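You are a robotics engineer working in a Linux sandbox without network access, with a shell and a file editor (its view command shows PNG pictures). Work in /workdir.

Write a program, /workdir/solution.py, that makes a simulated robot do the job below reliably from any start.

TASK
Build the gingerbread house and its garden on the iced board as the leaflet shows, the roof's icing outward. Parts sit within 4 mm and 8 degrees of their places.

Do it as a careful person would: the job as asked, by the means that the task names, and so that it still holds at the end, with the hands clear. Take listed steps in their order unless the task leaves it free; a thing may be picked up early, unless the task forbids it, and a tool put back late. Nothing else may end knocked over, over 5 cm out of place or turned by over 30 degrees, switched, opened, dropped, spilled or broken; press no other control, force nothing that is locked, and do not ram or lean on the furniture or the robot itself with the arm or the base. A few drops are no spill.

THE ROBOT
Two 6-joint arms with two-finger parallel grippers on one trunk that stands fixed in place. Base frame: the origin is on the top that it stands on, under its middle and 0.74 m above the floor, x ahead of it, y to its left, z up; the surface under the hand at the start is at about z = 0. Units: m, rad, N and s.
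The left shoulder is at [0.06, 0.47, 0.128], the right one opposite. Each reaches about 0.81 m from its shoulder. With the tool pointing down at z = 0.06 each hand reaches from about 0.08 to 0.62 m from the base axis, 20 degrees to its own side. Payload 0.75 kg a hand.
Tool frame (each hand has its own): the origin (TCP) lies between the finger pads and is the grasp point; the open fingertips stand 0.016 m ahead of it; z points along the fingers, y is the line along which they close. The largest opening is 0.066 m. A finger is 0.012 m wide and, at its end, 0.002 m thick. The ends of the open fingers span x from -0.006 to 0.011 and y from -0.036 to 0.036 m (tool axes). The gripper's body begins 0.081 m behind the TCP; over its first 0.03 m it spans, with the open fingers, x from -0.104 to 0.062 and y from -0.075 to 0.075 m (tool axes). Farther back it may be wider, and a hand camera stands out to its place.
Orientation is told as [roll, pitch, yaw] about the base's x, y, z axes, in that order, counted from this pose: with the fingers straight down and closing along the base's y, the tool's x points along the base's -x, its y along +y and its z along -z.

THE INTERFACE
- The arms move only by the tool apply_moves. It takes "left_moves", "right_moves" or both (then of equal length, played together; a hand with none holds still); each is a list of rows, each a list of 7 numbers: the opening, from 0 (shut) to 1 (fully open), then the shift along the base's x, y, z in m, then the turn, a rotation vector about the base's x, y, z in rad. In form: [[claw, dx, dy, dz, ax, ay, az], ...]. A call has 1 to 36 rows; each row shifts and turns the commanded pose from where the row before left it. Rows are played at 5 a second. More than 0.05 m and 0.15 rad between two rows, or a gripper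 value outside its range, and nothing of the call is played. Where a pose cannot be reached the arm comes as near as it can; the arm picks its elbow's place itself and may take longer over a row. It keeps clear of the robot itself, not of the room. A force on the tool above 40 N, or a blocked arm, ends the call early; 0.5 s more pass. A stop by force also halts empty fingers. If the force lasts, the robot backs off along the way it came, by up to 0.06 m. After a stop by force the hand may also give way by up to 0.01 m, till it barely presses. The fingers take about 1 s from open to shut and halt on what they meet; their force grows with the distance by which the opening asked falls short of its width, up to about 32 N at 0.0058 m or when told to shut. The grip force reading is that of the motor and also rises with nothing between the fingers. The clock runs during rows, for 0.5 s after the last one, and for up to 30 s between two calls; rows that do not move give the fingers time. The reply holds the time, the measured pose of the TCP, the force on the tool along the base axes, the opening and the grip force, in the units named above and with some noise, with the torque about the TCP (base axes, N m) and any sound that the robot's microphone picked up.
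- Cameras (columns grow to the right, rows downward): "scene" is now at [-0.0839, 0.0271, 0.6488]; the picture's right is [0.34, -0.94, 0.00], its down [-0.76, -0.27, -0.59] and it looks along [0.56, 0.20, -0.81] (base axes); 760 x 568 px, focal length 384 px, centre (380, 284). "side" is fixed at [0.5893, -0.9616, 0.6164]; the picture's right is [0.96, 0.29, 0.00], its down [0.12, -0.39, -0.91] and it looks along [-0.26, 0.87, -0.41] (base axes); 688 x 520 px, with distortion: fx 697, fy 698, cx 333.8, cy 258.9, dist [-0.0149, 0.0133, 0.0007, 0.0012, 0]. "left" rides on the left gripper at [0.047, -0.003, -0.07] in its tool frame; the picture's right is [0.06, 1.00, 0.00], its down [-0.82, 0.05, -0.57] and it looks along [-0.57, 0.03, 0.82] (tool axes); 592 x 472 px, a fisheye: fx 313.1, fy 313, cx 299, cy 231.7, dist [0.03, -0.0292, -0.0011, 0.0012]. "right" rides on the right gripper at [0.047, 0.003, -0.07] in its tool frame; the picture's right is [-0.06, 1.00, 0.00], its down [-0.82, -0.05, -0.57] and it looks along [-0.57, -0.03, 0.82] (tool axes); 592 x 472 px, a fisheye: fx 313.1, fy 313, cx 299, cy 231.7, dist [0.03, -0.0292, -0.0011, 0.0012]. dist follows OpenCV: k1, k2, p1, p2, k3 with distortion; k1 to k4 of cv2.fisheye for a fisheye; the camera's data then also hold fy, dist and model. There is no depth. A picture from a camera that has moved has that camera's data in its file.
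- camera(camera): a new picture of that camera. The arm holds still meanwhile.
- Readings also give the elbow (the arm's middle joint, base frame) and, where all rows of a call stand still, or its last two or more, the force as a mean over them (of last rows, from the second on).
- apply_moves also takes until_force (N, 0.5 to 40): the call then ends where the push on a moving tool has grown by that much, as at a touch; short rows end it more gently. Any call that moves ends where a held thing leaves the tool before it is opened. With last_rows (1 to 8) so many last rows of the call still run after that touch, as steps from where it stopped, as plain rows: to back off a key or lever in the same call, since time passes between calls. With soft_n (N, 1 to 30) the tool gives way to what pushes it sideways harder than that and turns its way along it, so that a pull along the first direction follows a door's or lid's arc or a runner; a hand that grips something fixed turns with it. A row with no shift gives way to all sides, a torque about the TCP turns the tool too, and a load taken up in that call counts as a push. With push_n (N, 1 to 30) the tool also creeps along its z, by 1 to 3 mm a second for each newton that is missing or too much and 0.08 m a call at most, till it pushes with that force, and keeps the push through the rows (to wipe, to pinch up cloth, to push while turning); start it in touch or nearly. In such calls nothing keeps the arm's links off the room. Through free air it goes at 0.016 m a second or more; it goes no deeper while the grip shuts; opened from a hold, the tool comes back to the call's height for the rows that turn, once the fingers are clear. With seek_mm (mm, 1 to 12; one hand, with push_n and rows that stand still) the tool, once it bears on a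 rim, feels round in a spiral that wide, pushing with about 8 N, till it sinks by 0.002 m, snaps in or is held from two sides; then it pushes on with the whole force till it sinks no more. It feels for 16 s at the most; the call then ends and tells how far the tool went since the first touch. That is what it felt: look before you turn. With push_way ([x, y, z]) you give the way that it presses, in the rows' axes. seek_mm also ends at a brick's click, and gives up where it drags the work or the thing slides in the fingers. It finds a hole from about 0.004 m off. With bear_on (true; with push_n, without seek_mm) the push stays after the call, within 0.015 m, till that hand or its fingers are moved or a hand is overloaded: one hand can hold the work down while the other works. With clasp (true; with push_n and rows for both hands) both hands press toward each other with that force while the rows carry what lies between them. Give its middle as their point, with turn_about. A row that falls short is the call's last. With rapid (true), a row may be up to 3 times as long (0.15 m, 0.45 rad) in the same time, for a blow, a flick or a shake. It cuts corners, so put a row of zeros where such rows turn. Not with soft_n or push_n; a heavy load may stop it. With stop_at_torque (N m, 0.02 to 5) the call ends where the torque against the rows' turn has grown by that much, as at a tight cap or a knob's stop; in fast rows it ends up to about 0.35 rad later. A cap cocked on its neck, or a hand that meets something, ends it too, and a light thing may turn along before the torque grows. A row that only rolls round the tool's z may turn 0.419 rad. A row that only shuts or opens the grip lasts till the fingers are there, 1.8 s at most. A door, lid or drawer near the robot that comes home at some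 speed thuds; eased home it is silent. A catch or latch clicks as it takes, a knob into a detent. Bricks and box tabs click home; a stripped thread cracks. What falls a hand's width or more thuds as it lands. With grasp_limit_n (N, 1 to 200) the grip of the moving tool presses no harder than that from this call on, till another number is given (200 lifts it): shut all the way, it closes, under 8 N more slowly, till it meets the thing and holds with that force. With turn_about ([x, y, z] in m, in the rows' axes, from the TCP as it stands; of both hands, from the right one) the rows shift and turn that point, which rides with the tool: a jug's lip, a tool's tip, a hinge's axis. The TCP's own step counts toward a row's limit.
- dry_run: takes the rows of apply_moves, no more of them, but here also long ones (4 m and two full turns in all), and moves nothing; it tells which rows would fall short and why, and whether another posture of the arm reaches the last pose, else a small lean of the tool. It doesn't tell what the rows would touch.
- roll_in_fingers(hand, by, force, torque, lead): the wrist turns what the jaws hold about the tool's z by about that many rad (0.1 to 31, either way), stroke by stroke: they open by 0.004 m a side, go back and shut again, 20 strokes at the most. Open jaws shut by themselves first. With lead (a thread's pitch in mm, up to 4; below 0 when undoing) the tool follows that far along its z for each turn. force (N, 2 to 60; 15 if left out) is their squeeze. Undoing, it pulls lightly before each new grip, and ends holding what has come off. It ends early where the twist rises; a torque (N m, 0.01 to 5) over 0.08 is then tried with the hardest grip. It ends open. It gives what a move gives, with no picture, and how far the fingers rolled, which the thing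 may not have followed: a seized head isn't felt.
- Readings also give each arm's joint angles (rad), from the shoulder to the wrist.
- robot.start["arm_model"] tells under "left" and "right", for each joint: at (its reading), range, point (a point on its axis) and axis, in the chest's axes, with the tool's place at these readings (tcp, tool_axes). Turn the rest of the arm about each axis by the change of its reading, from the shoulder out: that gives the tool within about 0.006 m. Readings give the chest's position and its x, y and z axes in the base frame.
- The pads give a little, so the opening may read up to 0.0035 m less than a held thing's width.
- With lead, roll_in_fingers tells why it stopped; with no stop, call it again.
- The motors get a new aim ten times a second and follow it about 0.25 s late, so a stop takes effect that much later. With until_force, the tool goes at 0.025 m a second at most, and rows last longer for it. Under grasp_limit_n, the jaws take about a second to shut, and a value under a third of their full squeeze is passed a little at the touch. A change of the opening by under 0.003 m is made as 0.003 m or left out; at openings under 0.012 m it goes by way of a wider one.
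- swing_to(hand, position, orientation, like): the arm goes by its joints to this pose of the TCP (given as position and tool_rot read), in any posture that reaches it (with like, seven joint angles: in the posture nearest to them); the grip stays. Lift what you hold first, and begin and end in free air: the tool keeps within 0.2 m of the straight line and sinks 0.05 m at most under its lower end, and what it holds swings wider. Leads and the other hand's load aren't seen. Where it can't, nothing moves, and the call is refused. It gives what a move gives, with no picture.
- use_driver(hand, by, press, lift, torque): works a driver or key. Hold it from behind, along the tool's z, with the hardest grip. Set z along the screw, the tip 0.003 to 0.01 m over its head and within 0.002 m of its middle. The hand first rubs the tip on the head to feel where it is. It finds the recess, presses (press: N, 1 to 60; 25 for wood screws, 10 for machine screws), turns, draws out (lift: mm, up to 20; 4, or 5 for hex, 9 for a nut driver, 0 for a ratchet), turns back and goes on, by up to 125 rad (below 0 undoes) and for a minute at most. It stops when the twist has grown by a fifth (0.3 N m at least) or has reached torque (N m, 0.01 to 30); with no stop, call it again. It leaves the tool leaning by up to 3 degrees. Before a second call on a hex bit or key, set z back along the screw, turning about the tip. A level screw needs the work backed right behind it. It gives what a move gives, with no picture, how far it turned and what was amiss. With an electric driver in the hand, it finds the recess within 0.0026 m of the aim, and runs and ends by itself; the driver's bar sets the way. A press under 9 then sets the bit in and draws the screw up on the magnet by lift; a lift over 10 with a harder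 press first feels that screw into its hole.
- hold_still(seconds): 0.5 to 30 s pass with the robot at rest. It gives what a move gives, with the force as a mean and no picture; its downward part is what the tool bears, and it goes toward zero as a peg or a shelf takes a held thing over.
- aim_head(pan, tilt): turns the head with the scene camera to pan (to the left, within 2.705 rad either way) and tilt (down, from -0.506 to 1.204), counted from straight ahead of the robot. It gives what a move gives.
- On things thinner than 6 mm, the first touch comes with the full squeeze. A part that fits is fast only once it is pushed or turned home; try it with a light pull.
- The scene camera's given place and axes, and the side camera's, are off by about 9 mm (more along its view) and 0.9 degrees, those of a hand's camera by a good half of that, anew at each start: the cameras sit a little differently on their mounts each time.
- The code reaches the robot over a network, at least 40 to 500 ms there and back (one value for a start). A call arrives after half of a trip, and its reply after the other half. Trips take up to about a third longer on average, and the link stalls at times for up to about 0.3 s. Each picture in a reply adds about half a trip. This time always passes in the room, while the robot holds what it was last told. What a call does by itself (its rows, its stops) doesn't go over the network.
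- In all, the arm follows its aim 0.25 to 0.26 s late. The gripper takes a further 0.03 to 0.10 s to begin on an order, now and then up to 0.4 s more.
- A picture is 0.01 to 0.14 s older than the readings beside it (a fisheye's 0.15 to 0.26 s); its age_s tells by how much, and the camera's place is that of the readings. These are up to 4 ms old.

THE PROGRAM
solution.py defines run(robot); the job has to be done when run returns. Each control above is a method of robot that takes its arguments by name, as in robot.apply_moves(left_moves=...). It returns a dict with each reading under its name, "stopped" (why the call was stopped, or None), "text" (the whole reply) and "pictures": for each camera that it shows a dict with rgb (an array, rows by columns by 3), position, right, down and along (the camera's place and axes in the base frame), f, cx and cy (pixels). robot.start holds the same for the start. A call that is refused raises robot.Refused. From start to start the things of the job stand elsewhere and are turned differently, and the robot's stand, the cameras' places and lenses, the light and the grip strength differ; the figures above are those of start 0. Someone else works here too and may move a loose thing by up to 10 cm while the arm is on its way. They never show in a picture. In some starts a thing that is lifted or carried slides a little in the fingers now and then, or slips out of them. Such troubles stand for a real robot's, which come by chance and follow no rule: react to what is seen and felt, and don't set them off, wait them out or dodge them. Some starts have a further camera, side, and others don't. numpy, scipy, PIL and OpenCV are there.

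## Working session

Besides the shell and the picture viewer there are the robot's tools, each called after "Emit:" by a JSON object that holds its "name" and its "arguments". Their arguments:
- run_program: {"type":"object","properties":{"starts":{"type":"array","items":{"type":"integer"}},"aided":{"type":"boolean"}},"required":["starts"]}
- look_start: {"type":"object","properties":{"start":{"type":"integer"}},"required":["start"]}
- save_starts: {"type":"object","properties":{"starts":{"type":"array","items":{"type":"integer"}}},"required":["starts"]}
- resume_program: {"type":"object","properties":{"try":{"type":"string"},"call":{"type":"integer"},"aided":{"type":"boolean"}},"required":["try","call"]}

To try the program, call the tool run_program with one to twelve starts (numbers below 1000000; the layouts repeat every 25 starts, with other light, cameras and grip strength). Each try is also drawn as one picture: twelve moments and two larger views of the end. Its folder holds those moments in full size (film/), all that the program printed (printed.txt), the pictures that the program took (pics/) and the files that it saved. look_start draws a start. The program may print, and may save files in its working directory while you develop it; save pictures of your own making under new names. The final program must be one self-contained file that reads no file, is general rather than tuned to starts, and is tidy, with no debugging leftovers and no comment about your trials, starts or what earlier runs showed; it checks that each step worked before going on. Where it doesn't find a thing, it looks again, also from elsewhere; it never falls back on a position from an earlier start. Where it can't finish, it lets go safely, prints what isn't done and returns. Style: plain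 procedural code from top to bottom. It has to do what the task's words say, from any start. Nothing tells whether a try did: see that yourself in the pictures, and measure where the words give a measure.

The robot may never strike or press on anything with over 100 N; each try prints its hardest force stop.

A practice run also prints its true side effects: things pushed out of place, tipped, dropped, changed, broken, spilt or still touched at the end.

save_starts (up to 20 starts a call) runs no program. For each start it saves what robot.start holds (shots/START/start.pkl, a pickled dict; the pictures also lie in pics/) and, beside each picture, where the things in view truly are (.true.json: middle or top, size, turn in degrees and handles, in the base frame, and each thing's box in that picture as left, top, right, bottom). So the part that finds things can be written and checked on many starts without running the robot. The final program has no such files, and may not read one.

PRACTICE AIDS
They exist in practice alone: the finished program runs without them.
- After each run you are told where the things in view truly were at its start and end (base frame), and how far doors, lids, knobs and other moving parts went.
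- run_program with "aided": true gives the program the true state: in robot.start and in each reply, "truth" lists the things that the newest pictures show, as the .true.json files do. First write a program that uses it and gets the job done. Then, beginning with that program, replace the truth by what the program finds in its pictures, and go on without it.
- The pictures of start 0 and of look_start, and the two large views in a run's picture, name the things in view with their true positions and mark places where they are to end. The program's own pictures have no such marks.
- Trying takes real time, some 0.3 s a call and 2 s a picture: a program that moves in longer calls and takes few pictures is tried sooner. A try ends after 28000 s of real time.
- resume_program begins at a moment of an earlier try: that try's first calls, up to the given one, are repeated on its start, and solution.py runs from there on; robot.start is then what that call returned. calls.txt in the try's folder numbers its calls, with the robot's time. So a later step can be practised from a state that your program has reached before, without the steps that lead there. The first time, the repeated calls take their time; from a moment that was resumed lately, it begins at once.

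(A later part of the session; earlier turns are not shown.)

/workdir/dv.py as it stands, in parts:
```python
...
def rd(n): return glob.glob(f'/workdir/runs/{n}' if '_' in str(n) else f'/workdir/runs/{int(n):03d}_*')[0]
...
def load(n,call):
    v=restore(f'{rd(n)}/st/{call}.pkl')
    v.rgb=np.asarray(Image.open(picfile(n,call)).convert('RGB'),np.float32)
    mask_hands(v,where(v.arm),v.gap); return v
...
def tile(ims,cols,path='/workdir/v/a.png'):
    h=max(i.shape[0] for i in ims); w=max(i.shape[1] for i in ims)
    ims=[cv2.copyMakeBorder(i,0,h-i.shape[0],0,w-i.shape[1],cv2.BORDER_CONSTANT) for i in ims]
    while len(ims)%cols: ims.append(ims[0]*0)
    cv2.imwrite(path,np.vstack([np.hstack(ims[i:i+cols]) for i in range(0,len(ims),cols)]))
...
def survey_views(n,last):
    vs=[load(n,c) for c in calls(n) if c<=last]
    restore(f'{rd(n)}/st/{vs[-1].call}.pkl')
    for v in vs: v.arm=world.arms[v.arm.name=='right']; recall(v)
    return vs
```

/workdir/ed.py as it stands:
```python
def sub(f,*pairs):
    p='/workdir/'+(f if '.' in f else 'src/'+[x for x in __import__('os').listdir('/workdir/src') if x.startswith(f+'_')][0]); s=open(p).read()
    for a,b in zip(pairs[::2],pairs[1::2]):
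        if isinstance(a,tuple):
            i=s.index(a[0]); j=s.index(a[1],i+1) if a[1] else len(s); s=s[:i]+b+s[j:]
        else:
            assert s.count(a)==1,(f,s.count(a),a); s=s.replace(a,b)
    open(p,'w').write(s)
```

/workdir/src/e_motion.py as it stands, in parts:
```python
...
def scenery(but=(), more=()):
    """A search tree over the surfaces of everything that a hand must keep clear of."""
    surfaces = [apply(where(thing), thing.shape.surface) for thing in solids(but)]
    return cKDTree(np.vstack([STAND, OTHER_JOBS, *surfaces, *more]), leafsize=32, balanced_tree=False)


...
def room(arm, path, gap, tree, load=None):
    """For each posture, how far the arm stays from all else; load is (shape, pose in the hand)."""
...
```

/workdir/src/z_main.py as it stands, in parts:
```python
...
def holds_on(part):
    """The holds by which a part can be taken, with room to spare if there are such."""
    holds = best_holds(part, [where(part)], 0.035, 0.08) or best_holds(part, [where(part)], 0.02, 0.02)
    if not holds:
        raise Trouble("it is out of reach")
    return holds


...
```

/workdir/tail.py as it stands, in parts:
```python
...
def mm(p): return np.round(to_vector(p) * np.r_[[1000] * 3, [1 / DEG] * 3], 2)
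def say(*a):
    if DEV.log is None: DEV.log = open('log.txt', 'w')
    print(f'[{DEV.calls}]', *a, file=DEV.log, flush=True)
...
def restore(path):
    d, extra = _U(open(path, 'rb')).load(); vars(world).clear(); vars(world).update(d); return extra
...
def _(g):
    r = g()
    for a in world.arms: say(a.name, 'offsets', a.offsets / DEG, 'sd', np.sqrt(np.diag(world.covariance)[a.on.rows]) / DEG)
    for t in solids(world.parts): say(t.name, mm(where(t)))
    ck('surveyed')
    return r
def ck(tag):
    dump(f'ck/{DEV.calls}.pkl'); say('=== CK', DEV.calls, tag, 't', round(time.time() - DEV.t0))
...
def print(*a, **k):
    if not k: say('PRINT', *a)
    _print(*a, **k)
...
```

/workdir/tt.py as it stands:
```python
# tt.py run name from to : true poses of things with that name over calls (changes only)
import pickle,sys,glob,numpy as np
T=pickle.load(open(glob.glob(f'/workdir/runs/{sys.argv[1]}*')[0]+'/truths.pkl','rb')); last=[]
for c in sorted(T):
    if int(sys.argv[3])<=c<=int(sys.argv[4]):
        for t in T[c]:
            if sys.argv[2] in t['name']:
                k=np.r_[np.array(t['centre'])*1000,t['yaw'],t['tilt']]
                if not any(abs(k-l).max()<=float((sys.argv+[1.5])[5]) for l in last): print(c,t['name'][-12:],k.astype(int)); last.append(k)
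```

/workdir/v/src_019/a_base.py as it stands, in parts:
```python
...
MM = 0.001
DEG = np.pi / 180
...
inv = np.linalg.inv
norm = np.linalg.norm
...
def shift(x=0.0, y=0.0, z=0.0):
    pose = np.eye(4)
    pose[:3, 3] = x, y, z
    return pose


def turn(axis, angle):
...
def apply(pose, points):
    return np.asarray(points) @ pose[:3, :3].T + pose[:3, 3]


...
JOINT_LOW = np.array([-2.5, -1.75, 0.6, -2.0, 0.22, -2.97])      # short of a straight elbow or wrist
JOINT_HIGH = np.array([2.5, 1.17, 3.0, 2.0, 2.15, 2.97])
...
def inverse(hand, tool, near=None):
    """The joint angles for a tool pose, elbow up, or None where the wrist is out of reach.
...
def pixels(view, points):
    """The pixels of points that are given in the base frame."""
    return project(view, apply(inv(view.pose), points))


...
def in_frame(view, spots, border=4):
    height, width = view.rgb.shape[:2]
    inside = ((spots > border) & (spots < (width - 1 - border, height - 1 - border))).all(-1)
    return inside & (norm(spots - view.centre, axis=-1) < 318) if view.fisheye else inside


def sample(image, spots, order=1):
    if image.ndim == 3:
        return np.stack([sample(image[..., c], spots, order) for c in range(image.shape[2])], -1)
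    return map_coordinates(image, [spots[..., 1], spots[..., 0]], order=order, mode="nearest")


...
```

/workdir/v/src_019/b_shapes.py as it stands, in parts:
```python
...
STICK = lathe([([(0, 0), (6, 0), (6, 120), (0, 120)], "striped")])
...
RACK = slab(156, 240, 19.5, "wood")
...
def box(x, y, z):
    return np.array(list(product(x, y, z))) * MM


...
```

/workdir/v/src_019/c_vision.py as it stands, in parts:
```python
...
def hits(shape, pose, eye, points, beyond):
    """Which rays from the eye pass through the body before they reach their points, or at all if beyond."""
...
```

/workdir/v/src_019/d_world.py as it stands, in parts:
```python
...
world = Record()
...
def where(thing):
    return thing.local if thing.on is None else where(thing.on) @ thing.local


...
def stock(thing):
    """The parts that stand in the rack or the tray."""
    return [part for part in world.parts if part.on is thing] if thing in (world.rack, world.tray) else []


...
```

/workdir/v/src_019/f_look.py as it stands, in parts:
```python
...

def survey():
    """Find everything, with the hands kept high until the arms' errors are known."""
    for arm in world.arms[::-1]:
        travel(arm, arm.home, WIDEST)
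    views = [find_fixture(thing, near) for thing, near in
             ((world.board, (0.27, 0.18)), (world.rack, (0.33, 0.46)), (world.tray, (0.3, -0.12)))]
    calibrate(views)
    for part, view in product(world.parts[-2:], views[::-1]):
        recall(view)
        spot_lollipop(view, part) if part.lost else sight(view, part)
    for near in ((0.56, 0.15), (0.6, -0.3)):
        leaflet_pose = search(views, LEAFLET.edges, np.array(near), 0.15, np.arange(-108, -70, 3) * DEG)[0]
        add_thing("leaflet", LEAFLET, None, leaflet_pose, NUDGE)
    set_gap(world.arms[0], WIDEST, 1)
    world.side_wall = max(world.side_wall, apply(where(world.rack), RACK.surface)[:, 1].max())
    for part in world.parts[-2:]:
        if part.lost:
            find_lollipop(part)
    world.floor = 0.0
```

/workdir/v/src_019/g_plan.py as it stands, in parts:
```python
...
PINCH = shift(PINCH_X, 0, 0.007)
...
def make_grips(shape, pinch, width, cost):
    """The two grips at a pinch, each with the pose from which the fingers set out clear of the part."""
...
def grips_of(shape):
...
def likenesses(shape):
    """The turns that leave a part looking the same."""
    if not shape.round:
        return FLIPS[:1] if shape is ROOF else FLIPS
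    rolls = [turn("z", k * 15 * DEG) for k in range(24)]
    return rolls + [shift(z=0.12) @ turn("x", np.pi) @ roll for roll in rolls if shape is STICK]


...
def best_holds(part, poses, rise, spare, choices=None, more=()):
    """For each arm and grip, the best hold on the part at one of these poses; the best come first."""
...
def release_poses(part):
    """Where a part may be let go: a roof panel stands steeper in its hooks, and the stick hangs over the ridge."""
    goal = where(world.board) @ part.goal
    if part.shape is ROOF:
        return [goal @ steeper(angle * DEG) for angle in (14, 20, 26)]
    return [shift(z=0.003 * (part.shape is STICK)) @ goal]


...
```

```bash
cd /workdir && for s in 3002 811 60008; do echo $s; grep RESULT runs/022_start$s/log.txt | sed -E 's/ +/ /g; s/array//' | grep -E "$( [ $s = 3002 ] && echo 'roof|stick|gable|wall' || echo 'tree')" | cut -c1-110; done; grep -A25 "CK.*nudge" runs/022_start811/log.txt | sed -E 's/ +/ /g' | cut -c1-130
```

```text
3002
[95] RESULT side wall [-0.8 0.5 0.6] 0.3 true (([-0.7, -0.6, 0. ]), 0)
[130] RESULT side wall [-1.3 -0.8 -0. ] 0.5 true (([-0.7, -1.4, 0. ]), 0)
[162] RESULT door gable [-0.4 -1.8 0.4] 0.2 true (([-0.1, -2. , 0.5]), 0)
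[197] RESULT window gable [ 0.5 1.2 -0.7] 0.5 true (([ 1.7, -0. , 0.5]), 0)
[228] RESULT roof panel [ 0.2 0.1 -0.6] 0.5 true (([ 0.7, -0.7, 0.4]), 45)
[263] RESULT roof panel [0.9 1.3 0.3] 0.5 true (([ 0.9, 0.7, -0.6]), 45)
[298] RESULT candy stick [ 1.9 -0.8 -1.3] 0.5 true (([ 2.3, -1. , -2. ]), 20)
[664] RESULT side wall [0.1 0.4 0.1] 2.5 true (([ 2.3, -0.6, 0. ]), 2)
[664] RESULT side wall [-1.2 -0.8 -0. ] 0.7 true (([ 2.3, -0.5, 0. ]), 2)
[664] RESULT door gable [ 2.1 -0.5 0.5] 0.3 true (([ 1.9, -1. , 0.5]), 0)
[664] RESULT window gable [1.3 1. 0.3] 0.4 true (([ 1.8, -0. , 0.5]), 0)
[664] RESULT roof panel [0.9 0.3 0.3] 0.4 true (([ 1.7, -0.7, 0.4]), 45)
[664] RESULT roof panel [2.7 1.9 1.6] 3.2 true (([3.9, 1.6, 1.4]), 42)
[664] RESULT candy stick [ 2.2 -0.7 -0.9] 0.2 true (([ 2.3, -1. , -1. ]), 23)
[710] RESULT side wall [0.6 0.1 0.1] 2.5 true (([ 2.3, -0.6, 0. ]), 2)
[710] RESULT side wall [ 0.9 0.5 -0. ] 2.3 true (([ 2.3, -0.5, 0. ]), 2)
[710] RESULT door gable [ 2.1 -1. 1.6] 0.4 true (([ 1.9, -1. , 0.5]), 0)
[710] RESULT window gable [1.4 0.9 0.2] 0.3 true (([ 1.8, -0. , 0.5]), 0)
[710] RESULT roof panel [0.9 0.3 0.3] 0.4 true (([ 1.7, -0.7, 0.4]), 45)
[710] RESULT roof panel [2.8 1.7 1.3] 3.1 true (([2.9, 1.6, 1.4]), 42)
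[710] RESULT candy stick [ 2.3 -0.8 -0.9] 0.2 true (([ 2.3, -1. , -1. ]), 24)
811
[323] RESULT lower tree half [-1. 0.4 0.9] 0.5 true (([-1.4, 1.5, -0. ]), 0)
[361] RESULT lower tree half [-0.7 -0. 0.9] 0.7 true (([-1.5, 1. , -0. ]), 0)
[397] RESULT pointed tree half [ 0.8 -2. -0.5] 0.4 true (([ 0.2, -2.7, 0. ]), 0)
[433] RESULT pointed tree half [0.2 1.7 0.2] 0.8 true (([-0.5, 0.9, 0. ]), 0)
[601] RESULT lower tree half [-0.3 -2.9 1.6] 4.9 true (([-0.9, -3.6, -0. ]), 6)
[601] RESULT lower tree half [-0.3 1.2 0.5] 1.0 true (([-1.5, 1. , -0. ]), 0)
[601] RESULT pointed tree half [ 0.7 -2.6 0.1] 0.3 true (([ 0.2, -2.7, 0. ]), 0)
[601] RESULT pointed tree half [0.4 1.7 0.3] 0.9 true (([0.5, 0.8, 0. ]), 0)
60008
[320] RESULT lower tree half [-0.3 -0.7 0.3] 0.3 true (([ 0.2, -2.5, -0. ]), 0)
[356] RESULT lower tree half [-0.9 0.4 0.4] 0.5 true (([-0.8, 1.5, -0. ]), 0)
[390] RESULT pointed tree half [-0.2 -1.7 0.3] 0.7 true (([ 0.2, -3.5, 0. ]), 0)
[424] RESULT pointed tree half [-0.3 1. 0.5] 0.9 true (([-0.9, 2.5, 0. ]), 0)
[604] RESULT lower tree half [-0.3 -0.8 0.2] 0.2 true (([-0.8, -2.5, -0. ]), 0)
[604] RESULT lower tree half [-1. 0.4 0.4] 0.5 true (([-0.8, 1.5, -0. ]), 0)
[604] RESULT pointed tree half [-0.1 -1.7 0.3] 0.6 true (([ 0.2, -3.5, 0. ]), 0)
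[604] RESULT pointed tree half [-0.1 1.2 0.5] 0.9 true (([-0.9, 2.5, 0. ]), 0)
[240] === CK 240 nudge roof panel t 979
[241] travel left [317.1 349.8 157.3] err [-1.7 0.4 -1.1 0.1 -0. 0.4] cpu 0.1
[242] sight 242l board ok 139/0.98s7 [-3.1 0.1 0.7 -0.1 0.5 0. ] 
[242] sight 242l roof panel ok 20/0.62s1 [ 0. -0.1 0.1 -0. -0. 0. ] eye16,-3,11
[243] glide l err [ 1.2 -0.1 0.6 -0.3 0.1 -0.1] F [0.4, 0.0, 5.3]
[244] glide l err [ 0.8 -0.7 0.7 0.2 -0.1 -0.3] F [-5.5, -1.3, -1.2]
[245] glide l err [ 1.9 0.1 0.3 0.1 0.5 -0. ] F [-7.1, -0.2, -2.4]
[246] glide l* err [ 0.5 1.1 -0.1 -0. 0.1 -0.2] F [-8.1, 2.3, -0.5]
[247] glide l err [-1.9 1.4 -0.2 -0.3 -0.6 -0.2] F [2.9, 1.4, -1.6]
[248] glide l err [ 0.8 -1.5 1.3 0.3 0.1 0. ] F [8.3, -2.2, -2.0]
[249] glide l err [ 2.9 0.1 0.5 0.1 0.7 -0.6] F [1.0, -0.5, -7.2]
[250] sight 250l board ok 127/0.93s3 [-0.4 0.1 0.3 -0.1 0.1 -0. ] 
[250] sight 250l roof panel NO 19/0.86s-1 eye16,-3,11
[251] sight 251r board ok 245/0.93s1 [ 0.2 -0.1 -0.2 -0. -0. -0. ] 
[251] sight 251r roof panel ok 31/0.69s1 31/0.69s1 31/0.69s1 31/0.69s1 [-0. 0.1 0.6 0. -0. 0.1] eye-23,-20,5
[252] travel left [337.2 248.9 189.4] err [-1.1 -0.7 -1.7 -0.5 -0.4 0.5] cpu 0.0
[253] sight 253l board ok 142/0.97s2 [-1.7 0.1 0.4 -0. 0.2 0. ] 
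[253] sight 253l roof panel ok 89/1.00s1 [ 0.8 0.5 -0.1 -0. 0. 0.2] eye4,-12,11
[253] RESULT roof panel [-0.6 2. -0.4] 0.3 true (array([-0. , 2. , -0.6]), 45)
[253] === CK 253 take candy stick left grip [-3.5 0. 35. 0. 90. 0. ] cost 1.3 t 1010
[254] sight 254l tray ok 597/0.82s4 [-0.1 0.2 -0.7 0.1 0.1 0. ] 
[254] sight 254l candy stick NO 33/0.43s-1 34/0.44s-1 34/0.44s-1 36/0.45s-1 eye-22,25,-30
[255] travel left [184.5 -10.8 131.9] err [-1.4 0.5 -1.5 0. 0.2 0.3] cpu 0.0
[256] sight 256l tray ok 340/0.74s8 [-2. -1.2 0.7 -0.1 0.2 -0.1] 
[256] sight 256l candy stick NO 61/0.51s-1 61/0.51s-1 62/0.52s-1 63/0.53s-1 eye-13,7,-8
[257] travel left [142. 25.9 111.9] err [ 1.5 2.4 1.7 -0. 0.1 -0.2] cpu 0.0
```

```bash
cd /workdir && python3 tt.py 022_start3002 "roof" 262 712 0.9 | head -20; python3 tt.py 022_start3002 "door" 262 712 0.9; python3 tt.py 022_start3002 "stick" 280 712 0.9; ./lg 022_start3002 283 298 130 | grep -v board
```

```text
262 d roof panel [ 321  199  115 -180   45]
262 d roof panel [323 132 114   0  45]
293 d roof panel [ 322  194  117 -179   47]
293 d roof panel [324 127 114   1  43]
294 d roof panel [ 321  198  115 -179   45]
294 d roof panel [324 129 117   1  41]
399 d roof panel [324 129 116   1  41]
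501 d roof panel [324 129 116   1  42]
697 d roof panel [324 130 116   1  42]
262 d door gable [278 165  78 -89   0]
292 d door gable [278 165  77 -89   0]
293 d door gable [278 162  79 -89   2]
294 d door gable [278 164  78 -89   0]
280  candy stick [321 168 179 180   2]
281  candy stick [320 169 180 180   2]
283  candy stick [ 322  167  164 -179    2]
284  candy stick [ 320  167  162 -179    1]
285  candy stick [ 320  167  161 -179    1]
286  candy stick [ 320  167  156 -179    1]
287  candy stick [ 320  167  155 -179    1]
288  candy stick [ 322  169  156 -179    1]
289  candy stick [ 323  169  155 -179    1]
290  candy stick [ 322  169  155 -179    1]
291  candy stick [ 322  168  153 -179    1]
292  candy stick [ 320  168  152 -179    1]
293  candy stick [ 321  163  153 -179    0]
294  candy stick [ 321  164  148 -179   20]
325  candy stick [ 321  164  148 -179   21]
328  candy stick [ 321  164  148 -179   22]
362  candy stick [ 321  164  149 -179   22]
463  candy stick [ 321  164  149 -179   23]
697  candy stick [ 321  164  149 -179   24]
[283] glide l err [-2.2 0.4 -1 0 0.5 0.5] F [1.7, -1.2, 4.0]
[284] glide l err [1 0.1 1 0 -0.2 0 ] F [-2.9, 4.0, -0.1]
[285] sight 285l candy stick ok 65/0.71s3 [-0.2 0 0 -0.1 0.3 0 ] eye-7,0,-1
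[286] glide l err [0.8 1.2 1.1 0.1 -0.4 -0.1] F [0.5, -0.7, 3.4]
[287] sight 287r candy stick ok 60/0.63s3 60/0.63s3 60/0.63s3 60/0.63s3 [0 -0.2 0 0 -0.1 0 ] eye-10,23,6
[288] glide l err [-0.5 -0.7 -0.7 -0.2 0 0.1] F [8.9, -9.2, 1.1]
[289] glide l err [0.8 -0.9 -1.1 -0.1 0.2 0 ] F [-1.9, 1.6, 1.9]
[290] glide l err [1.7 -1 -0.2 -0.1 -0.2 -0.4] F [-7.0, 7.4, -3.3]
[291] glide l err [-1.9 -0.1 -0.7 -0.2 0.4 0.2] F [10.0, -9.6, 2.2]
[292] glide l err [0.1 -0.2 0.8 0 -0.1 0.1] F [-1.8, 2.3, 1.4]
[294] glide l err [-0.8 0 0.8 0 -0.1 0 ] F [-9.4, 7.6, -4.4]
[295] sight 295l candy stick ok 89/0.74s2 [1.5 0.4 0.4 0.8 0.1 -0.1] eye0,10,-1
[296] sight 296r candy stick ok 53/0.78s3 [0.2 -1.4 0.4 -0.3 -0.1 0 ] eye23,11,6
[297] travel left [318.3 163.3 247.7] err [-1.1 0.3 -0.7 0 -0.2 0.3] cpu 0.0
[298] sight 298l candy stick ok 87/0.72s2 [0.6 0.1 0 0 -0.1 0 ] eye0,17,0
[298] RESULT candy stick [1.9 -0.8 -1.3] 0.5 true (array([2.3, -1 , -2 ]), 20)
[298] === CK 298 take lower tree half left grip [1 0 31.8 0 -165 0 ] cost 0.9 t 1240
```

```bash
cd /workdir && cat > tq.py <<'EOF'
# tq.py run ck part : why holds at the goal fail
from dv import *
from collections import Counter
def why(arm,grip,pose,rise,tree):
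    tool=pose@grip.pose; out=[]
    for t in (tool,tool@grip.back,shift(z=rise)@tool):
        q=inverse(arm.name,t@inv(arm.local))
        if q is None: out.append((-9,9,0)); continue
        sp=np.minimum(q-arm.offsets-JOINT_LOW,JOINT_HIGH-q+arm.offsets); r=room(arm,[q],grip.gap,tree)[0]
        out.append((sp.min(),sp.argmin(),r/MM))
    return out
if __name__=='__main__':
    n,c,k=sys.argv[1:4]; restore(f'{rd(n)}/ck/{c}.pkl'); part=world.parts[int(k)]; tree=scenery([part])
    say('offsets',[np.round(a.offsets/DEG,1) for a in world.arms])
    R=[]
    for arm,g,like in product(world.arms,grips_of(part.shape),likenesses(part.shape)[:2]):
        pose=release_poses(part)[0]@like
        if (pose@g.pose)[2,2]>0.2: continue
        w=why(arm,g,pose,part.entry+.02,tree)
        R.append((min(min(x[0] for x in w)/.12,min(x[2] for x in w)/2.4),arm.name,mm(g.pose@PINCH)[[0,2]],np.round((pose@g.pose)[:3,2],2),' | '.join(f'j{b}:{a:.2f} r{r:.1f}' for a,b,r in w)))
    for r in sorted(R,key=lambda r:-r[0])[:10]: say(round(r[0],2),*r[1:])
    for sp in (.12,.08,.05,.02): say(sp,len(best_holds(part,release_poses(part),part.entry+.02,sp)))
    S=holds_on(part); say('starts',Counter(h.arm.name for h in S))
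EOF
python3 tq.py 022_start900013 328 8; python3 tq.py 022_start900013 328 10
```

```text
[0] offsets [array([ 0.1, -0.1,  0.1, -1. , -0.6,  0.3]), array([ 0.8,  0.3, -0.3, -2.8,  0.4, -0. ])]
[0] -0.29 left [-11.6  37.9] [ 0.  0. -1.] j5:0.16 r-0.7 | j5:0.16 r8.0 | j5:0.16 r14.1
[0] -0.29 left [11.6 37.9] [ 0.  0. -1.] j5:0.16 r-0.7 | j5:0.16 r8.0 | j5:0.16 r14.1
[0] -0.36 left [ 5.8 31.9] [ 0.  0. -1.] j5:0.17 r-0.9 | j5:0.17 r3.3 | j5:0.17 r12.7
[0] -0.36 left [-5.8 31.9] [ 0.  0. -1.] j5:0.17 r-0.9 | j5:0.17 r3.3 | j5:0.17 r12.7
[0] -0.58 left [-0.  31.9] [ 0.  0. -1.] j5:0.18 r3.2 | j5:0.18 r-1.4 | j5:0.18 r8.0
[0] -0.58 left [-0.  31.9] [ 0.  0. -1.] j5:0.18 r3.2 | j5:0.18 r-1.4 | j5:0.18 r8.0
[0] -1.86 left [11.6 37.9] [ 0.  0. -1.] j2:0.57 r-4.5 | j2:0.65 r13.6 | j2:0.63 r14.0
[0] -1.86 left [-11.6  37.9] [ 0.  0. -1.] j2:0.57 r-4.5 | j2:0.65 r13.6 | j2:0.63 r14.0
[0] -1.92 left [ 5.8 31.9] [ 0.  0. -1.] j2:0.51 r-4.6 | j2:0.60 r-0.6 | j2:0.56 r8.8
[0] -1.92 left [-5.8 31.9] [ 0.  0. -1.] j2:0.51 r-4.6 | j2:0.60 r-0.6 | j2:0.56 r8.8
[0] 0.12 0
[0] 0.08 0
[0] 0.05 0
[0] 0.02 0
[0] starts Counter({'right': 50, 'left': 2})
[0] offsets [array([ 0.1, -0.1,  0.1, -1. , -0.6,  0.3]), array([ 0.8,  0.3, -0.3, -2.8,  0.4, -0. ])]
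[0] 5.46 left [ 0. 64.] [-0.3 -0.  -0.9] j2:0.68 r18.1 | j2:0.76 r30.0 | j4:0.66 r27.2
[0] 5.46 left [ 0. 64.] [-0.3 -0.  -0.9] j2:0.68 r18.1 | j2:0.76 r30.0 | j4:0.66 r27.2
[0] 5.41 left [ 0.1 58.7] [-0.3 -0.  -1. ] j2:0.65 r16.8 | j2:0.74 r30.0 | j4:0.72 r16.4
[0] 5.41 left [-0.1 58.7] [-0.3 -0.  -1. ] j2:0.65 r16.8 | j2:0.74 r30.0 | j4:0.72 r16.4
[0] 5.4 left [ 0. 64.] [-0.3 -0.  -0.9] j5:0.67 r19.7 | j5:0.67 r30.0 | j4:0.65 r22.4
[0] 5.4 left [ 0. 64.] [-0.3 -0.  -0.9] j5:0.67 r19.7 | j5:0.67 r30.0 | j4:0.65 r22.4
[0] 4.97 left [-5.2 49. ] [-0.3 -0.  -1. ] j2:0.63 r11.9 | j5:0.72 r30.0 | j4:0.74 r17.3
[0] 4.97 left [ 5.2 49. ] [-0.3 -0.  -1. ] j2:0.63 r11.9 | j5:0.72 r30.0 | j4:0.74 r17.3
[0] 4.85 left [-0.1 58.7] [-0.3 -0.  -1. ] j2:0.64 r18.7 | j2:0.73 r27.6 | j4:0.71 r11.6
[0] 4.85 left [ 0.1 58.7] [-0.3 -0.  -1. ] j2:0.64 r18.7 | j2:0.73 r27.6 | j4:0.71 r11.6
[0] 0.12 78
[0] 0.08 84
[0] 0.05 86
[0] 0.02 88
[0] starts Counter({'right': 58, 'left': 10})
```

```bash
cd /workdir && cat > tq2.py <<'EOF'
from tq import *
n,c,k=sys.argv[1:4]; restore(f'{rd(n)}/ck/{c}.pkl'); part=world.parts[int(k)]; tree=scenery([part]); arm=world.arms[0]
for ang in (0,5,10,15,20,25,30,45):
  for x,z in ((0,30),(8,35),(-8,35)):
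    for g in make_grips(part.shape,shift(x*MM,0,z*MM)@turn('y',(180+ang)*DEG),.006,0):
        pose=release_poses(part)[0]; w=why(arm,g,pose,part.entry+.02,tree)
        q=inverse(arm.name,pose@g.pose)
        if x==0: say(ang,x,np.round((pose@g.pose)[:3,2],2),' | '.join(f'j{b}:{a:.2f} r{r:.1f}' for a,b,r in w),np.round(q,2).tolist())
say(sorted(set((int(round(np.arctan2(-g.pose[0,2],-g.pose[2,2])/DEG)),*np.round(mm(g.pose@PINCH)[[0,2]]).astype(int).tolist()) for g in grips_of(part.shape) if g.pose[0,2]<=1e-6)))
EOF
python3 tq2.py 022_start900013 328 8
```

```text
[0] 0 0 [ 0.  0. -1.] j5:0.18 r1.9 | j5:0.18 r-1.4 | j5:0.18 r9.1 [-1.16, -0.25, 2.5, 0.0, 0.89, -2.78]
[0] 0 0 [ 0.  0. -1.] j2:0.53 r-5.1 | j2:0.62 r4.1 | j2:0.58 r5.8 [-1.17, -0.23, 2.48, 0.0, 0.89, 0.35]
[0] 5 0 [ 0.  -0.1 -1. ] j5:0.24 r10.0 | j5:0.24 r-18.6 | j5:0.24 r-4.6 [-1.12, -0.3, 2.55, -0.04, 0.81, -2.72]
[0] 5 0 [ 0.  -0.1 -1. ] j2:0.47 r-3.4 | j2:0.56 r-13.7 | j2:0.52 r0.3 [-1.14, -0.28, 2.53, -0.04, 0.81, 0.41]
[0] 10 0 [ 0.  -0.2 -1. ] j5:0.32 r2.1 | j5:0.31 r-33.2 | j5:0.30 r-16.6 [-1.09, -0.36, 2.61, -0.11, 0.74, -2.64]
[0] 10 0 [ 0.  -0.2 -1. ] j2:0.42 r6.2 | j2:0.50 r-29.3 | j2:0.47 r-12.4 [-1.1, -0.34, 2.59, -0.1, 0.74, 0.48]
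[0] 15 0 [ 0.  -0.3 -1. ] j2:0.34 r-7.4 | j5:0.41 r-44.4 | j5:0.39 r-26.5 [-1.04, -0.41, 2.66, -0.19, 0.66, -2.53]
[0] 15 0 [ 0.  -0.3 -1. ] j2:0.36 r-4.3 | j2:0.44 r-41.7 | j2:0.42 r-23.2 [-1.06, -0.39, 2.64, -0.18, 0.66, 0.59]
[0] 20 0 [ 0.  -0.3 -0.9] j2:0.29 r-14.2 | j2:0.35 r-50.8 | j2:0.34 r-33.7 [-0.99, -0.45, 2.72, -0.31, 0.59, -2.39]
[0] 20 0 [ 0.  -0.3 -0.9] j2:0.31 r-12.2 | j2:0.37 r-49.8 | j2:0.36 r-31.5 [-1.02, -0.43, 2.7, -0.3, 0.59, 0.72]
[0] 25 0 [ 0.  -0.4 -0.9] j2:0.23 r-17.4 | j2:0.29 r-50.8 | j2:0.29 r-37.5 [-0.93, -0.48, 2.77, -0.47, 0.53, -2.19]
[0] 25 0 [ 0.  -0.4 -0.9] j2:0.25 r-16.9 | j2:0.31 r-52.0 | j2:0.31 r-36.8 [-0.96, -0.47, 2.75, -0.45, 0.53, 0.91]
[0] 30 0 [ 0.  -0.5 -0.9] j2:0.18 r-16.4 | j2:0.23 r-42.3 | j2:0.24 r-37.3 [-0.87, -0.51, 2.83, -0.69, 0.49, -1.93]
[0] 30 0 [ 0.  -0.5 -0.9] j2:0.20 r-17.7 | j2:0.25 r-46.4 | j2:0.26 r-38.3 [-0.89, -0.5, 2.8, -0.66, 0.49, 1.16]
[0] 45 0 [ 0.  -0.7 -0.7] j2:0.03 r-12.7 | j2:0.06 r-8.3 | j2:0.08 r-6.5 [-0.6, -0.47, 2.97, -1.43, 0.6, -0.99]
[0] 45 0 [ 0.  -0.7 -0.7] j2:0.05 r-7.6 | j2:0.08 r1.0 | j2:0.10 r-13.6 [-0.64, -0.49, 2.95, -1.4, 0.58, 2.08]
[0] [(0, -12, 38), (0, -6, 32), (0, 0, 32), (0, 6, 32), (0, 12, 38), (15, -10, 35), (15, -5, 31), (15, 1, 32), (15, 8, 34), (15, 14, 35), (30, -12, 42), (30, -4, 33), (30, 0, 28), (30, 11, 35), (30, 13, 16), (30, 14, 29), (45, -7, 29), (45, 7, 35), (45, 11, 31), (45, 12, 16), (45, 14, 25), (60, -12, 28), (60, -11, 35), (60, 5, 31), (60, 11, 21), (60, 12, 15), (60, 13, 29), (75, 6, 29), (75, 8, 12), (75, 11, 19), (75, 11, 25), (90, 4, 34), (90, 8, 28), (90, 10, 11), (90, 10, 22), (90, 12, 16), (105, -6, 36), (105, 5, 9), (105, 10, 19), (105, 11, 13), (105, 12, 25), (120, 2, 7), (120, 6, 11), (120, 9, 16), (120, 12, 21), (120, 12, 28), (120, 14, 33)]
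```

```bash
cd /workdir && cat > tw.py <<'EOF'
from dv import *
ims=[]
for n in sys.argv[1:]:
    c=min(int(os.path.basename(f)[:-4]) for f in glob.glob(rd(n)+'/ck/*.pkl'))
    vs=survey_views(n,c); 
    xs=np.arange(0.0,0.7,0.002); ys=np.arange(0.85,0.4,-0.002)
    G=np.stack(np.meshgrid(xs,ys,[0.0]),-1)[:,:,0]
    best=[]
    for v in vs:
        s=pixels(v,G); ok=in_frame(v,s)&(sample(v.hidden,s,0)==0)
        best.append((ok[50:130,75:275].mean(),v.call,np.uint8(sample(v.rgb,s)*ok[...,None])[...,::-1].copy()))
    for sh,call,im in sorted(best,key=lambda b:-b[0])[:2]:
        for y in (0.6,0.65,0.7): cv2.line(im,(0,int((0.85-y)/.002)),(12,int((0.85-y)/.002)),(0,0,255),1)
        cv2.putText(im,f'{n[9:]} {call} {sh:.2f}',(5,215),0,0.5,(0,255,255),1); ims.append(im)
tile(ims,4)
EOF
python3 tw.py 022_start900013 022_start1000 022_start216 022_start115 022_start811 022_start507 022_start60008 022_start2001
```

```text
(no output)
```

View /workdir/v/a.png

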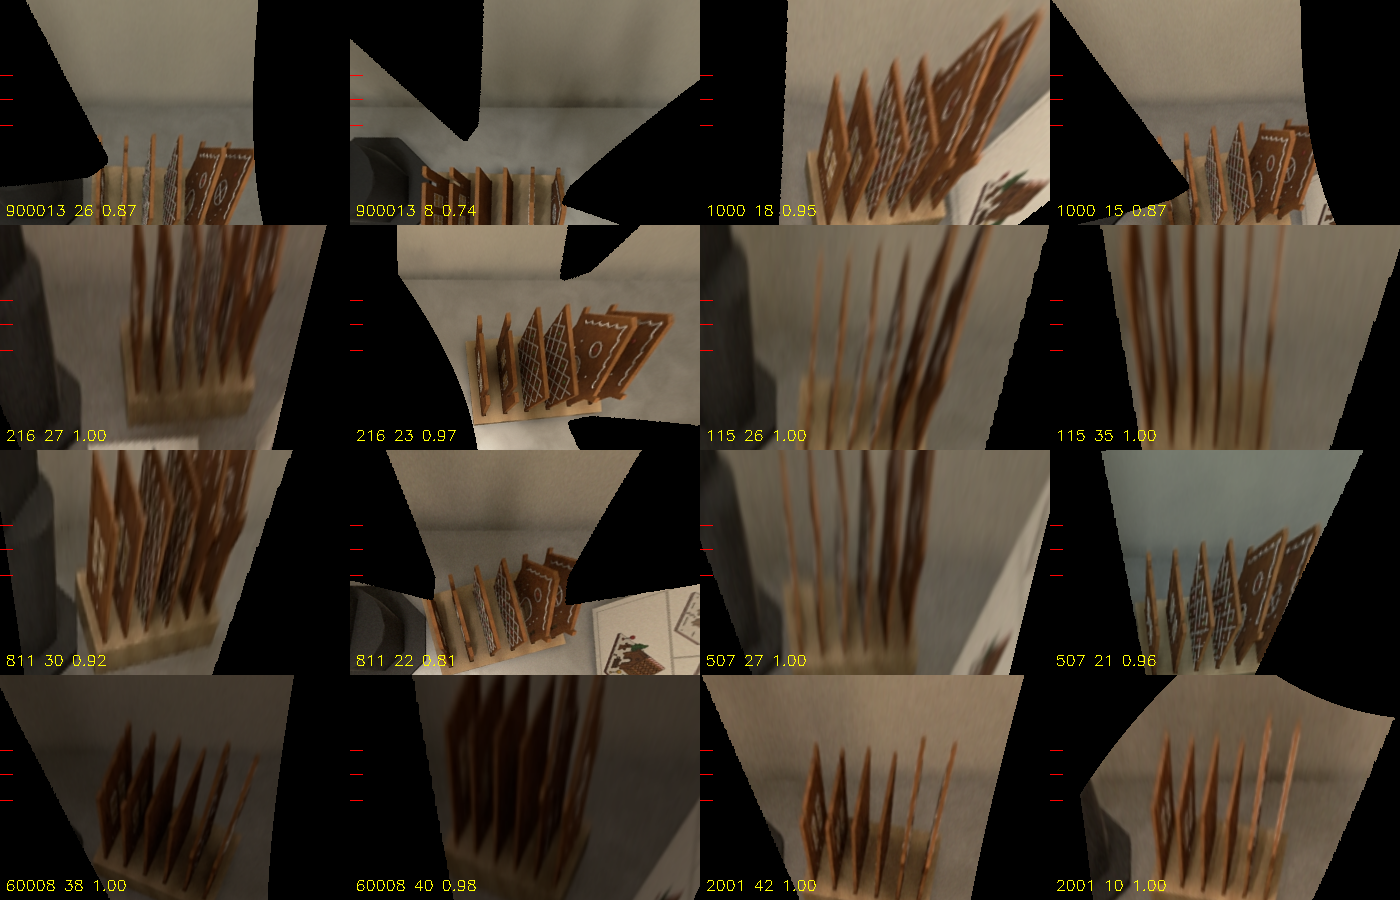

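```bash
cd /workdir && cat > tw2.py <<'EOF'
from dv import *
def wall_profile(views):
    ys=np.arange(0.55,0.82,0.002); G=box(np.arange(100,560,6),ys/MM,[0]).reshape(-1,len(ys),3)
    total=np.zeros(len(ys)); weight=np.zeros(len(ys))+2
    for view in views:
        spots=pixels(view,G); shown=in_frame(view,spots)&(sample(view.hidden,spots,0)==0)
        for part in stock(world.rack): shown[shown]=~hits(part.shape,where(part),view.pose[:3,3],G[shown],False)
        slope=gaussian_filter1d(np.log(sample(view.rgb,spots)+12),1.5,axis=1,order=1)
        step=np.ma.median(np.ma.array(slope,mask=~np.repeat(shown[...,None],3,2)),0).filled(0)
        enough=shown.sum(0)>=20
        total+=enough*norm(step-gaussian_filter1d(step,6,axis=0),axis=1); weight+=enough
    return ys,total/weight
ims=[]
for d in sorted(glob.glob('runs/019_*')+glob.glob('runs/022_*')):
    n=d[5:]; c=min(int(os.path.basename(f)[:-4]) for f in glob.glob(rd(n)+'/ck/*.pkl'))
    vs=survey_views(n,c); ys,p=wall_profile(vs); top=apply(where(world.rack),RACK.surface)[:,1].max()
    im=np.zeros((130,280,3),np.uint8); cv2.polylines(im,[np.int32(np.c_[(ys-.55)*1000,110-p*4000])],False,(255,255,255))
    cv2.line(im,(int((top-.55)*1000),0),(int((top-.55)*1000),110),(0,0,255)); p[ys<top+.01]=0; y=ys[p.argmax()]
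    cv2.putText(im,f'{n[9:]} {y:.3f} {y-where(world.rack)[1,3]:.3f} {p.max()*1000:.0f} L{y-where(world.things[-2])[1,3]:.3f}',(2,125),0,0.42,(0,255,255),1); ims.append(im)
tile(ims,4)
EOF
python3 tw2.py
```

```text
(no output)
```

View /workdir/v/a.png

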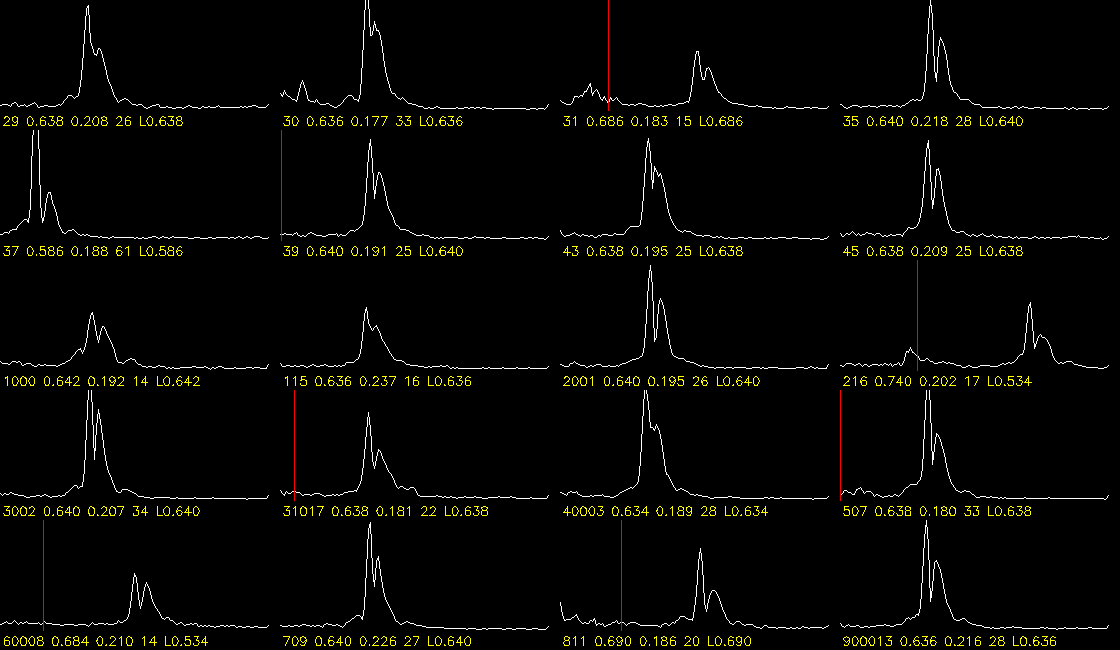

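```bash
cd /workdir && python3 - <<'EOF'
from ed import sub
sub('f',
'''def survey():''','''def find_side_wall(views):
    """Measure where the table meets the wall behind the rack, by the step in colour along that line."""
    first = max(0.56, apply(where(world.rack), RACK.surface)[:, 1].max() + 0.01)
    lines_y = np.arange(first, 0.85, 0.002)
    points = box(np.arange(100, 560, 6), lines_y / MM, [0]).reshape(-1, len(lines_y), 3)
    total, weight = np.zeros(len(lines_y)), np.full(len(lines_y), 2)
    for view in views:
        spots = pixels(view, points)
        shown = in_frame(view, spots) & (sample(view.hidden, spots, 0) == 0)
        for part in stock(world.rack):
            shown[shown] = ~hits(part.shape, where(part), view.pose[:3, 3], points[shown], False)
        slopes = gaussian_filter1d(np.log(sample(view.rgb, spots) + 12), 1.5, axis=1, order=1)
        steps = np.ma.median(np.ma.array(slopes, mask=~np.dstack([shown] * 3)), 0).filled(0)
        enough = shown.sum(0) >= 20
        total += enough * norm(steps - gaussian_filter1d(steps, 6, axis=0), axis=1)
        weight += enough
    strength = total / weight
    world.side_wall = lines_y[strength.argmax()] + 0.006 if strength.max() > 0.008 else max(world.side_wall, first)


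def survey():''',
'''    world.side_wall = max(world.side_wall, apply(where(world.rack), RACK.surface)[:, 1].max())
''','''    find_side_wall(views)
''')
sub('tail.py',"""    ck('surveyed')""","""    say('side wall', world.side_wall); ck('surveyed')""")
sub('g','''shift(z=0.003 * (part.shape is STICK))''','''shift(z=0.0055 * (part.shape is STICK))''')
EOF
cat > tw3.py <<'EOF'
from dv import *
o=[]
for d in sorted(glob.glob('runs/019_*')+glob.glob('runs/022_*')):
    n=d[5:]; c=min(int(os.path.basename(f)[:-4]) for f in glob.glob(rd(n)+'/ck/*.pkl'))
    vs=survey_views(n,c); find_side_wall(vs); w=world.side_wall; restore(f'{rd(n)}/ck/{c}.pkl')
    L=[t for t in world.things if t.name=='leaflet']
    say(n[9:].rjust(6),int(n[9:])%25,round(w,3),'leaf',*[mm(where(t))[[0,1,5]] for t in L],'board',mm(where(world.board))[[0,1,5]],'rack',mm(where(world.rack))[[0,1,5]],'tray',mm(where(world.tray))[[0,1,5]])
EOF
python3 tw3.py; python3 - <<'EOF'
import pickle
T=pickle.load(open('/workdir/truth.pkl','rb'))
print([(n,*[(round(x['centre'][0]*1000),round(x['centre'][1]*1000),x['yaw']) for x in T[n] if 'board' in x['name']]) for n in range(25) if n in T])
EOF
```

```text
[0]     29 4 0.644 leaf [532. 202. -93.] [ 532. -412.  -90.] board [261.1 147.3 -18.1] rack [293.6 430.6 -77.6] tray [ 315.7 -128.3  -94.4]
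[0]     30 5 0.642 leaf [528. 174. -87.] [ 532. -412.  -90.] board [300.9 159.5 -84.9] rack [330.1 459.4 -92. ] tray [ 308.6 -159.6  -66.9]
[0]     31 6 0.692 leaf [528. 158. -93.] [ 524. -156.  -90.] board [ 243.6  242.9 -179.3] rack [366.9 503.1 -81.4] tray [274.5 -98.2 -78.6]
[0]     35 10 0.646 leaf [492. 162. -87.] [ 528. -408.  -90.] board [299.7 171.4  12.7] rack [295.5 421.4 -99.6] tray [ 263.5 -147.4  -85.2]
[0]     37 12 0.592 leaf [512. 118. -93.] [ 516. -164.  -87.] board [251.8 131.6  -8.1] rack [ 343.4  398.1 -112. ] tray [ 319.6 -146.6  -65.9]
[0]     39 14 0.646 leaf [520. 126. -90.] [ 528. -412.  -90.] board [307.4 174.4 -87.8] rack [ 354.7  449.1 -102.5] tray [ 349.2 -125.8  -94.1]
[0]     43 18 0.644 leaf [504. 190. -93.] [ 532. -408.  -90.] board [253.4 166.3 -22.5] rack [310.3 443.1 -94.1] tray [ 263.9 -114.1 -102.2]
[0]     45 20 0.644 leaf [516. 202. -93.] [ 520. -420.  -93.] board [247.2 159.9 170. ] rack [310.2 428.8 -87.2] tray [ 291.5 -132.9  -78.7]
[0]   1000 0 0.648 leaf [516. 270. -84.] [ 536. -404.  -90.] board [225.5 150.6  94. ] rack [338.  450.  -81.9] tray [ 343.2 -120.4  -89.6]
[0]    115 15 0.642 leaf [532.  26. -90.] [ 528. -188.  -93.] board [329.6 132.9 -89.2] rack [311.  399.2 -94.6] tray [ 312.4 -126.7  -92.7]
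[0]   2001 1 0.646 leaf [524. 154. -87.] [ 540. -412.  -87.] board [328.  159.7 -88.2] rack [ 338.1  445.2 -100.9] tray [ 234.3 -127.2  -87.2]
[0]    216 16 0.746 leaf [488. 206. -96.] [ 528. -308.  -90.] board [288.5 244.1 -86. ] rack [361.4 538.2 -84.2] tray [269.2 -37.2 -71.4]
[0]   3002 2 0.646 leaf [496.  54. -81.] [ 520. -156.  -84.] board [285.3 168.4 -89.5] rack [351.8 432.7 -83.9] tray [ 313.8 -115.6  -90.2]
[0]  31017 17 0.644 leaf [540. 194. -90.] [ 532. -416.  -90.] board [295.3 142.4 -88.3] rack [ 350.1  455.5 -105.8] tray [ 252.8 -119.3  -83.6]
[0]  40003 3 0.64 leaf [520. 126. -90.] [ 528. -420.  -90.] board [335.6 164.4 -89.5] rack [368.7 444.7 -97.2] tray [ 344.  -147.5  -86.4]
[0]    507 7 0.644 leaf [496. 178. -90.] [ 460. -160.  -72.] board [273.8 185.5 169.6] rack [298.7 458.4 -83.3] tray [ 323.4 -139.   -70.1]
[0]  60008 8 0.691 leaf [524. 150. -96.] [ 520. -160.  -87.] board [345.6 185.6 -92.5] rack [ 330.7  474.2 -113.1] tray [308.6 -75.8 -90.5]
[0]    709 9 0.646 leaf [540. 150. -87.] [ 528. -412.  -90.] board [331.1 137.2 -90.3] rack [ 325.8  413.1 -113.6] tray [ 331.6 -104.6  -89.9]
[0]    811 11 0.695 leaf [504. 298. -87.] [ 524. -360.  -90.] board [291.2 210.9   5.8] rack [283.5 503.6 -74.9] tray [235.1 -86.8 -83.8]
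[0] 900013 13 0.642 leaf [468. 122. -90.] [ 532. -412.  -90.] board [173.5 161.5  93.1] rack [302.7 420.2 -91.6] tray [ 264.9 -143.8  -79.9]
[(0, (227, 148, 93.0)), (1, (327, 157, -88.0)), (2, (289, 166, -89.0)), (3, (333, 166, -89.0)), (4, (261, 147, -19.0)), (5, (303, 161, -86.0)), (6, (241, 242, -179.0)), (7, (271, 187, 169.0)), (8, (345, 188, -92.0)), (9, (330, 137, -90.0)), (10, (302, 170, 12.0)), (11, (300, 208, 5.0)), (12, (255, 132, -7.0)), (13, (173, 163, 93.0)), (14, (313, 172, -88.0)), (15, (338, 135, -89.0)), (16, (292, 243, -86.0)), (17, (292, 142, -88.0)), (18, (253, 166, -23.0)), (19, (359, 143, -88.0)), (20, (249, 161, 170.0)), (21, (283, 221, -90.0)), (22, (342, 205, 86.0)), (23, (193, 172, 90.0)), (24, (266, 199, -87.0))]
```

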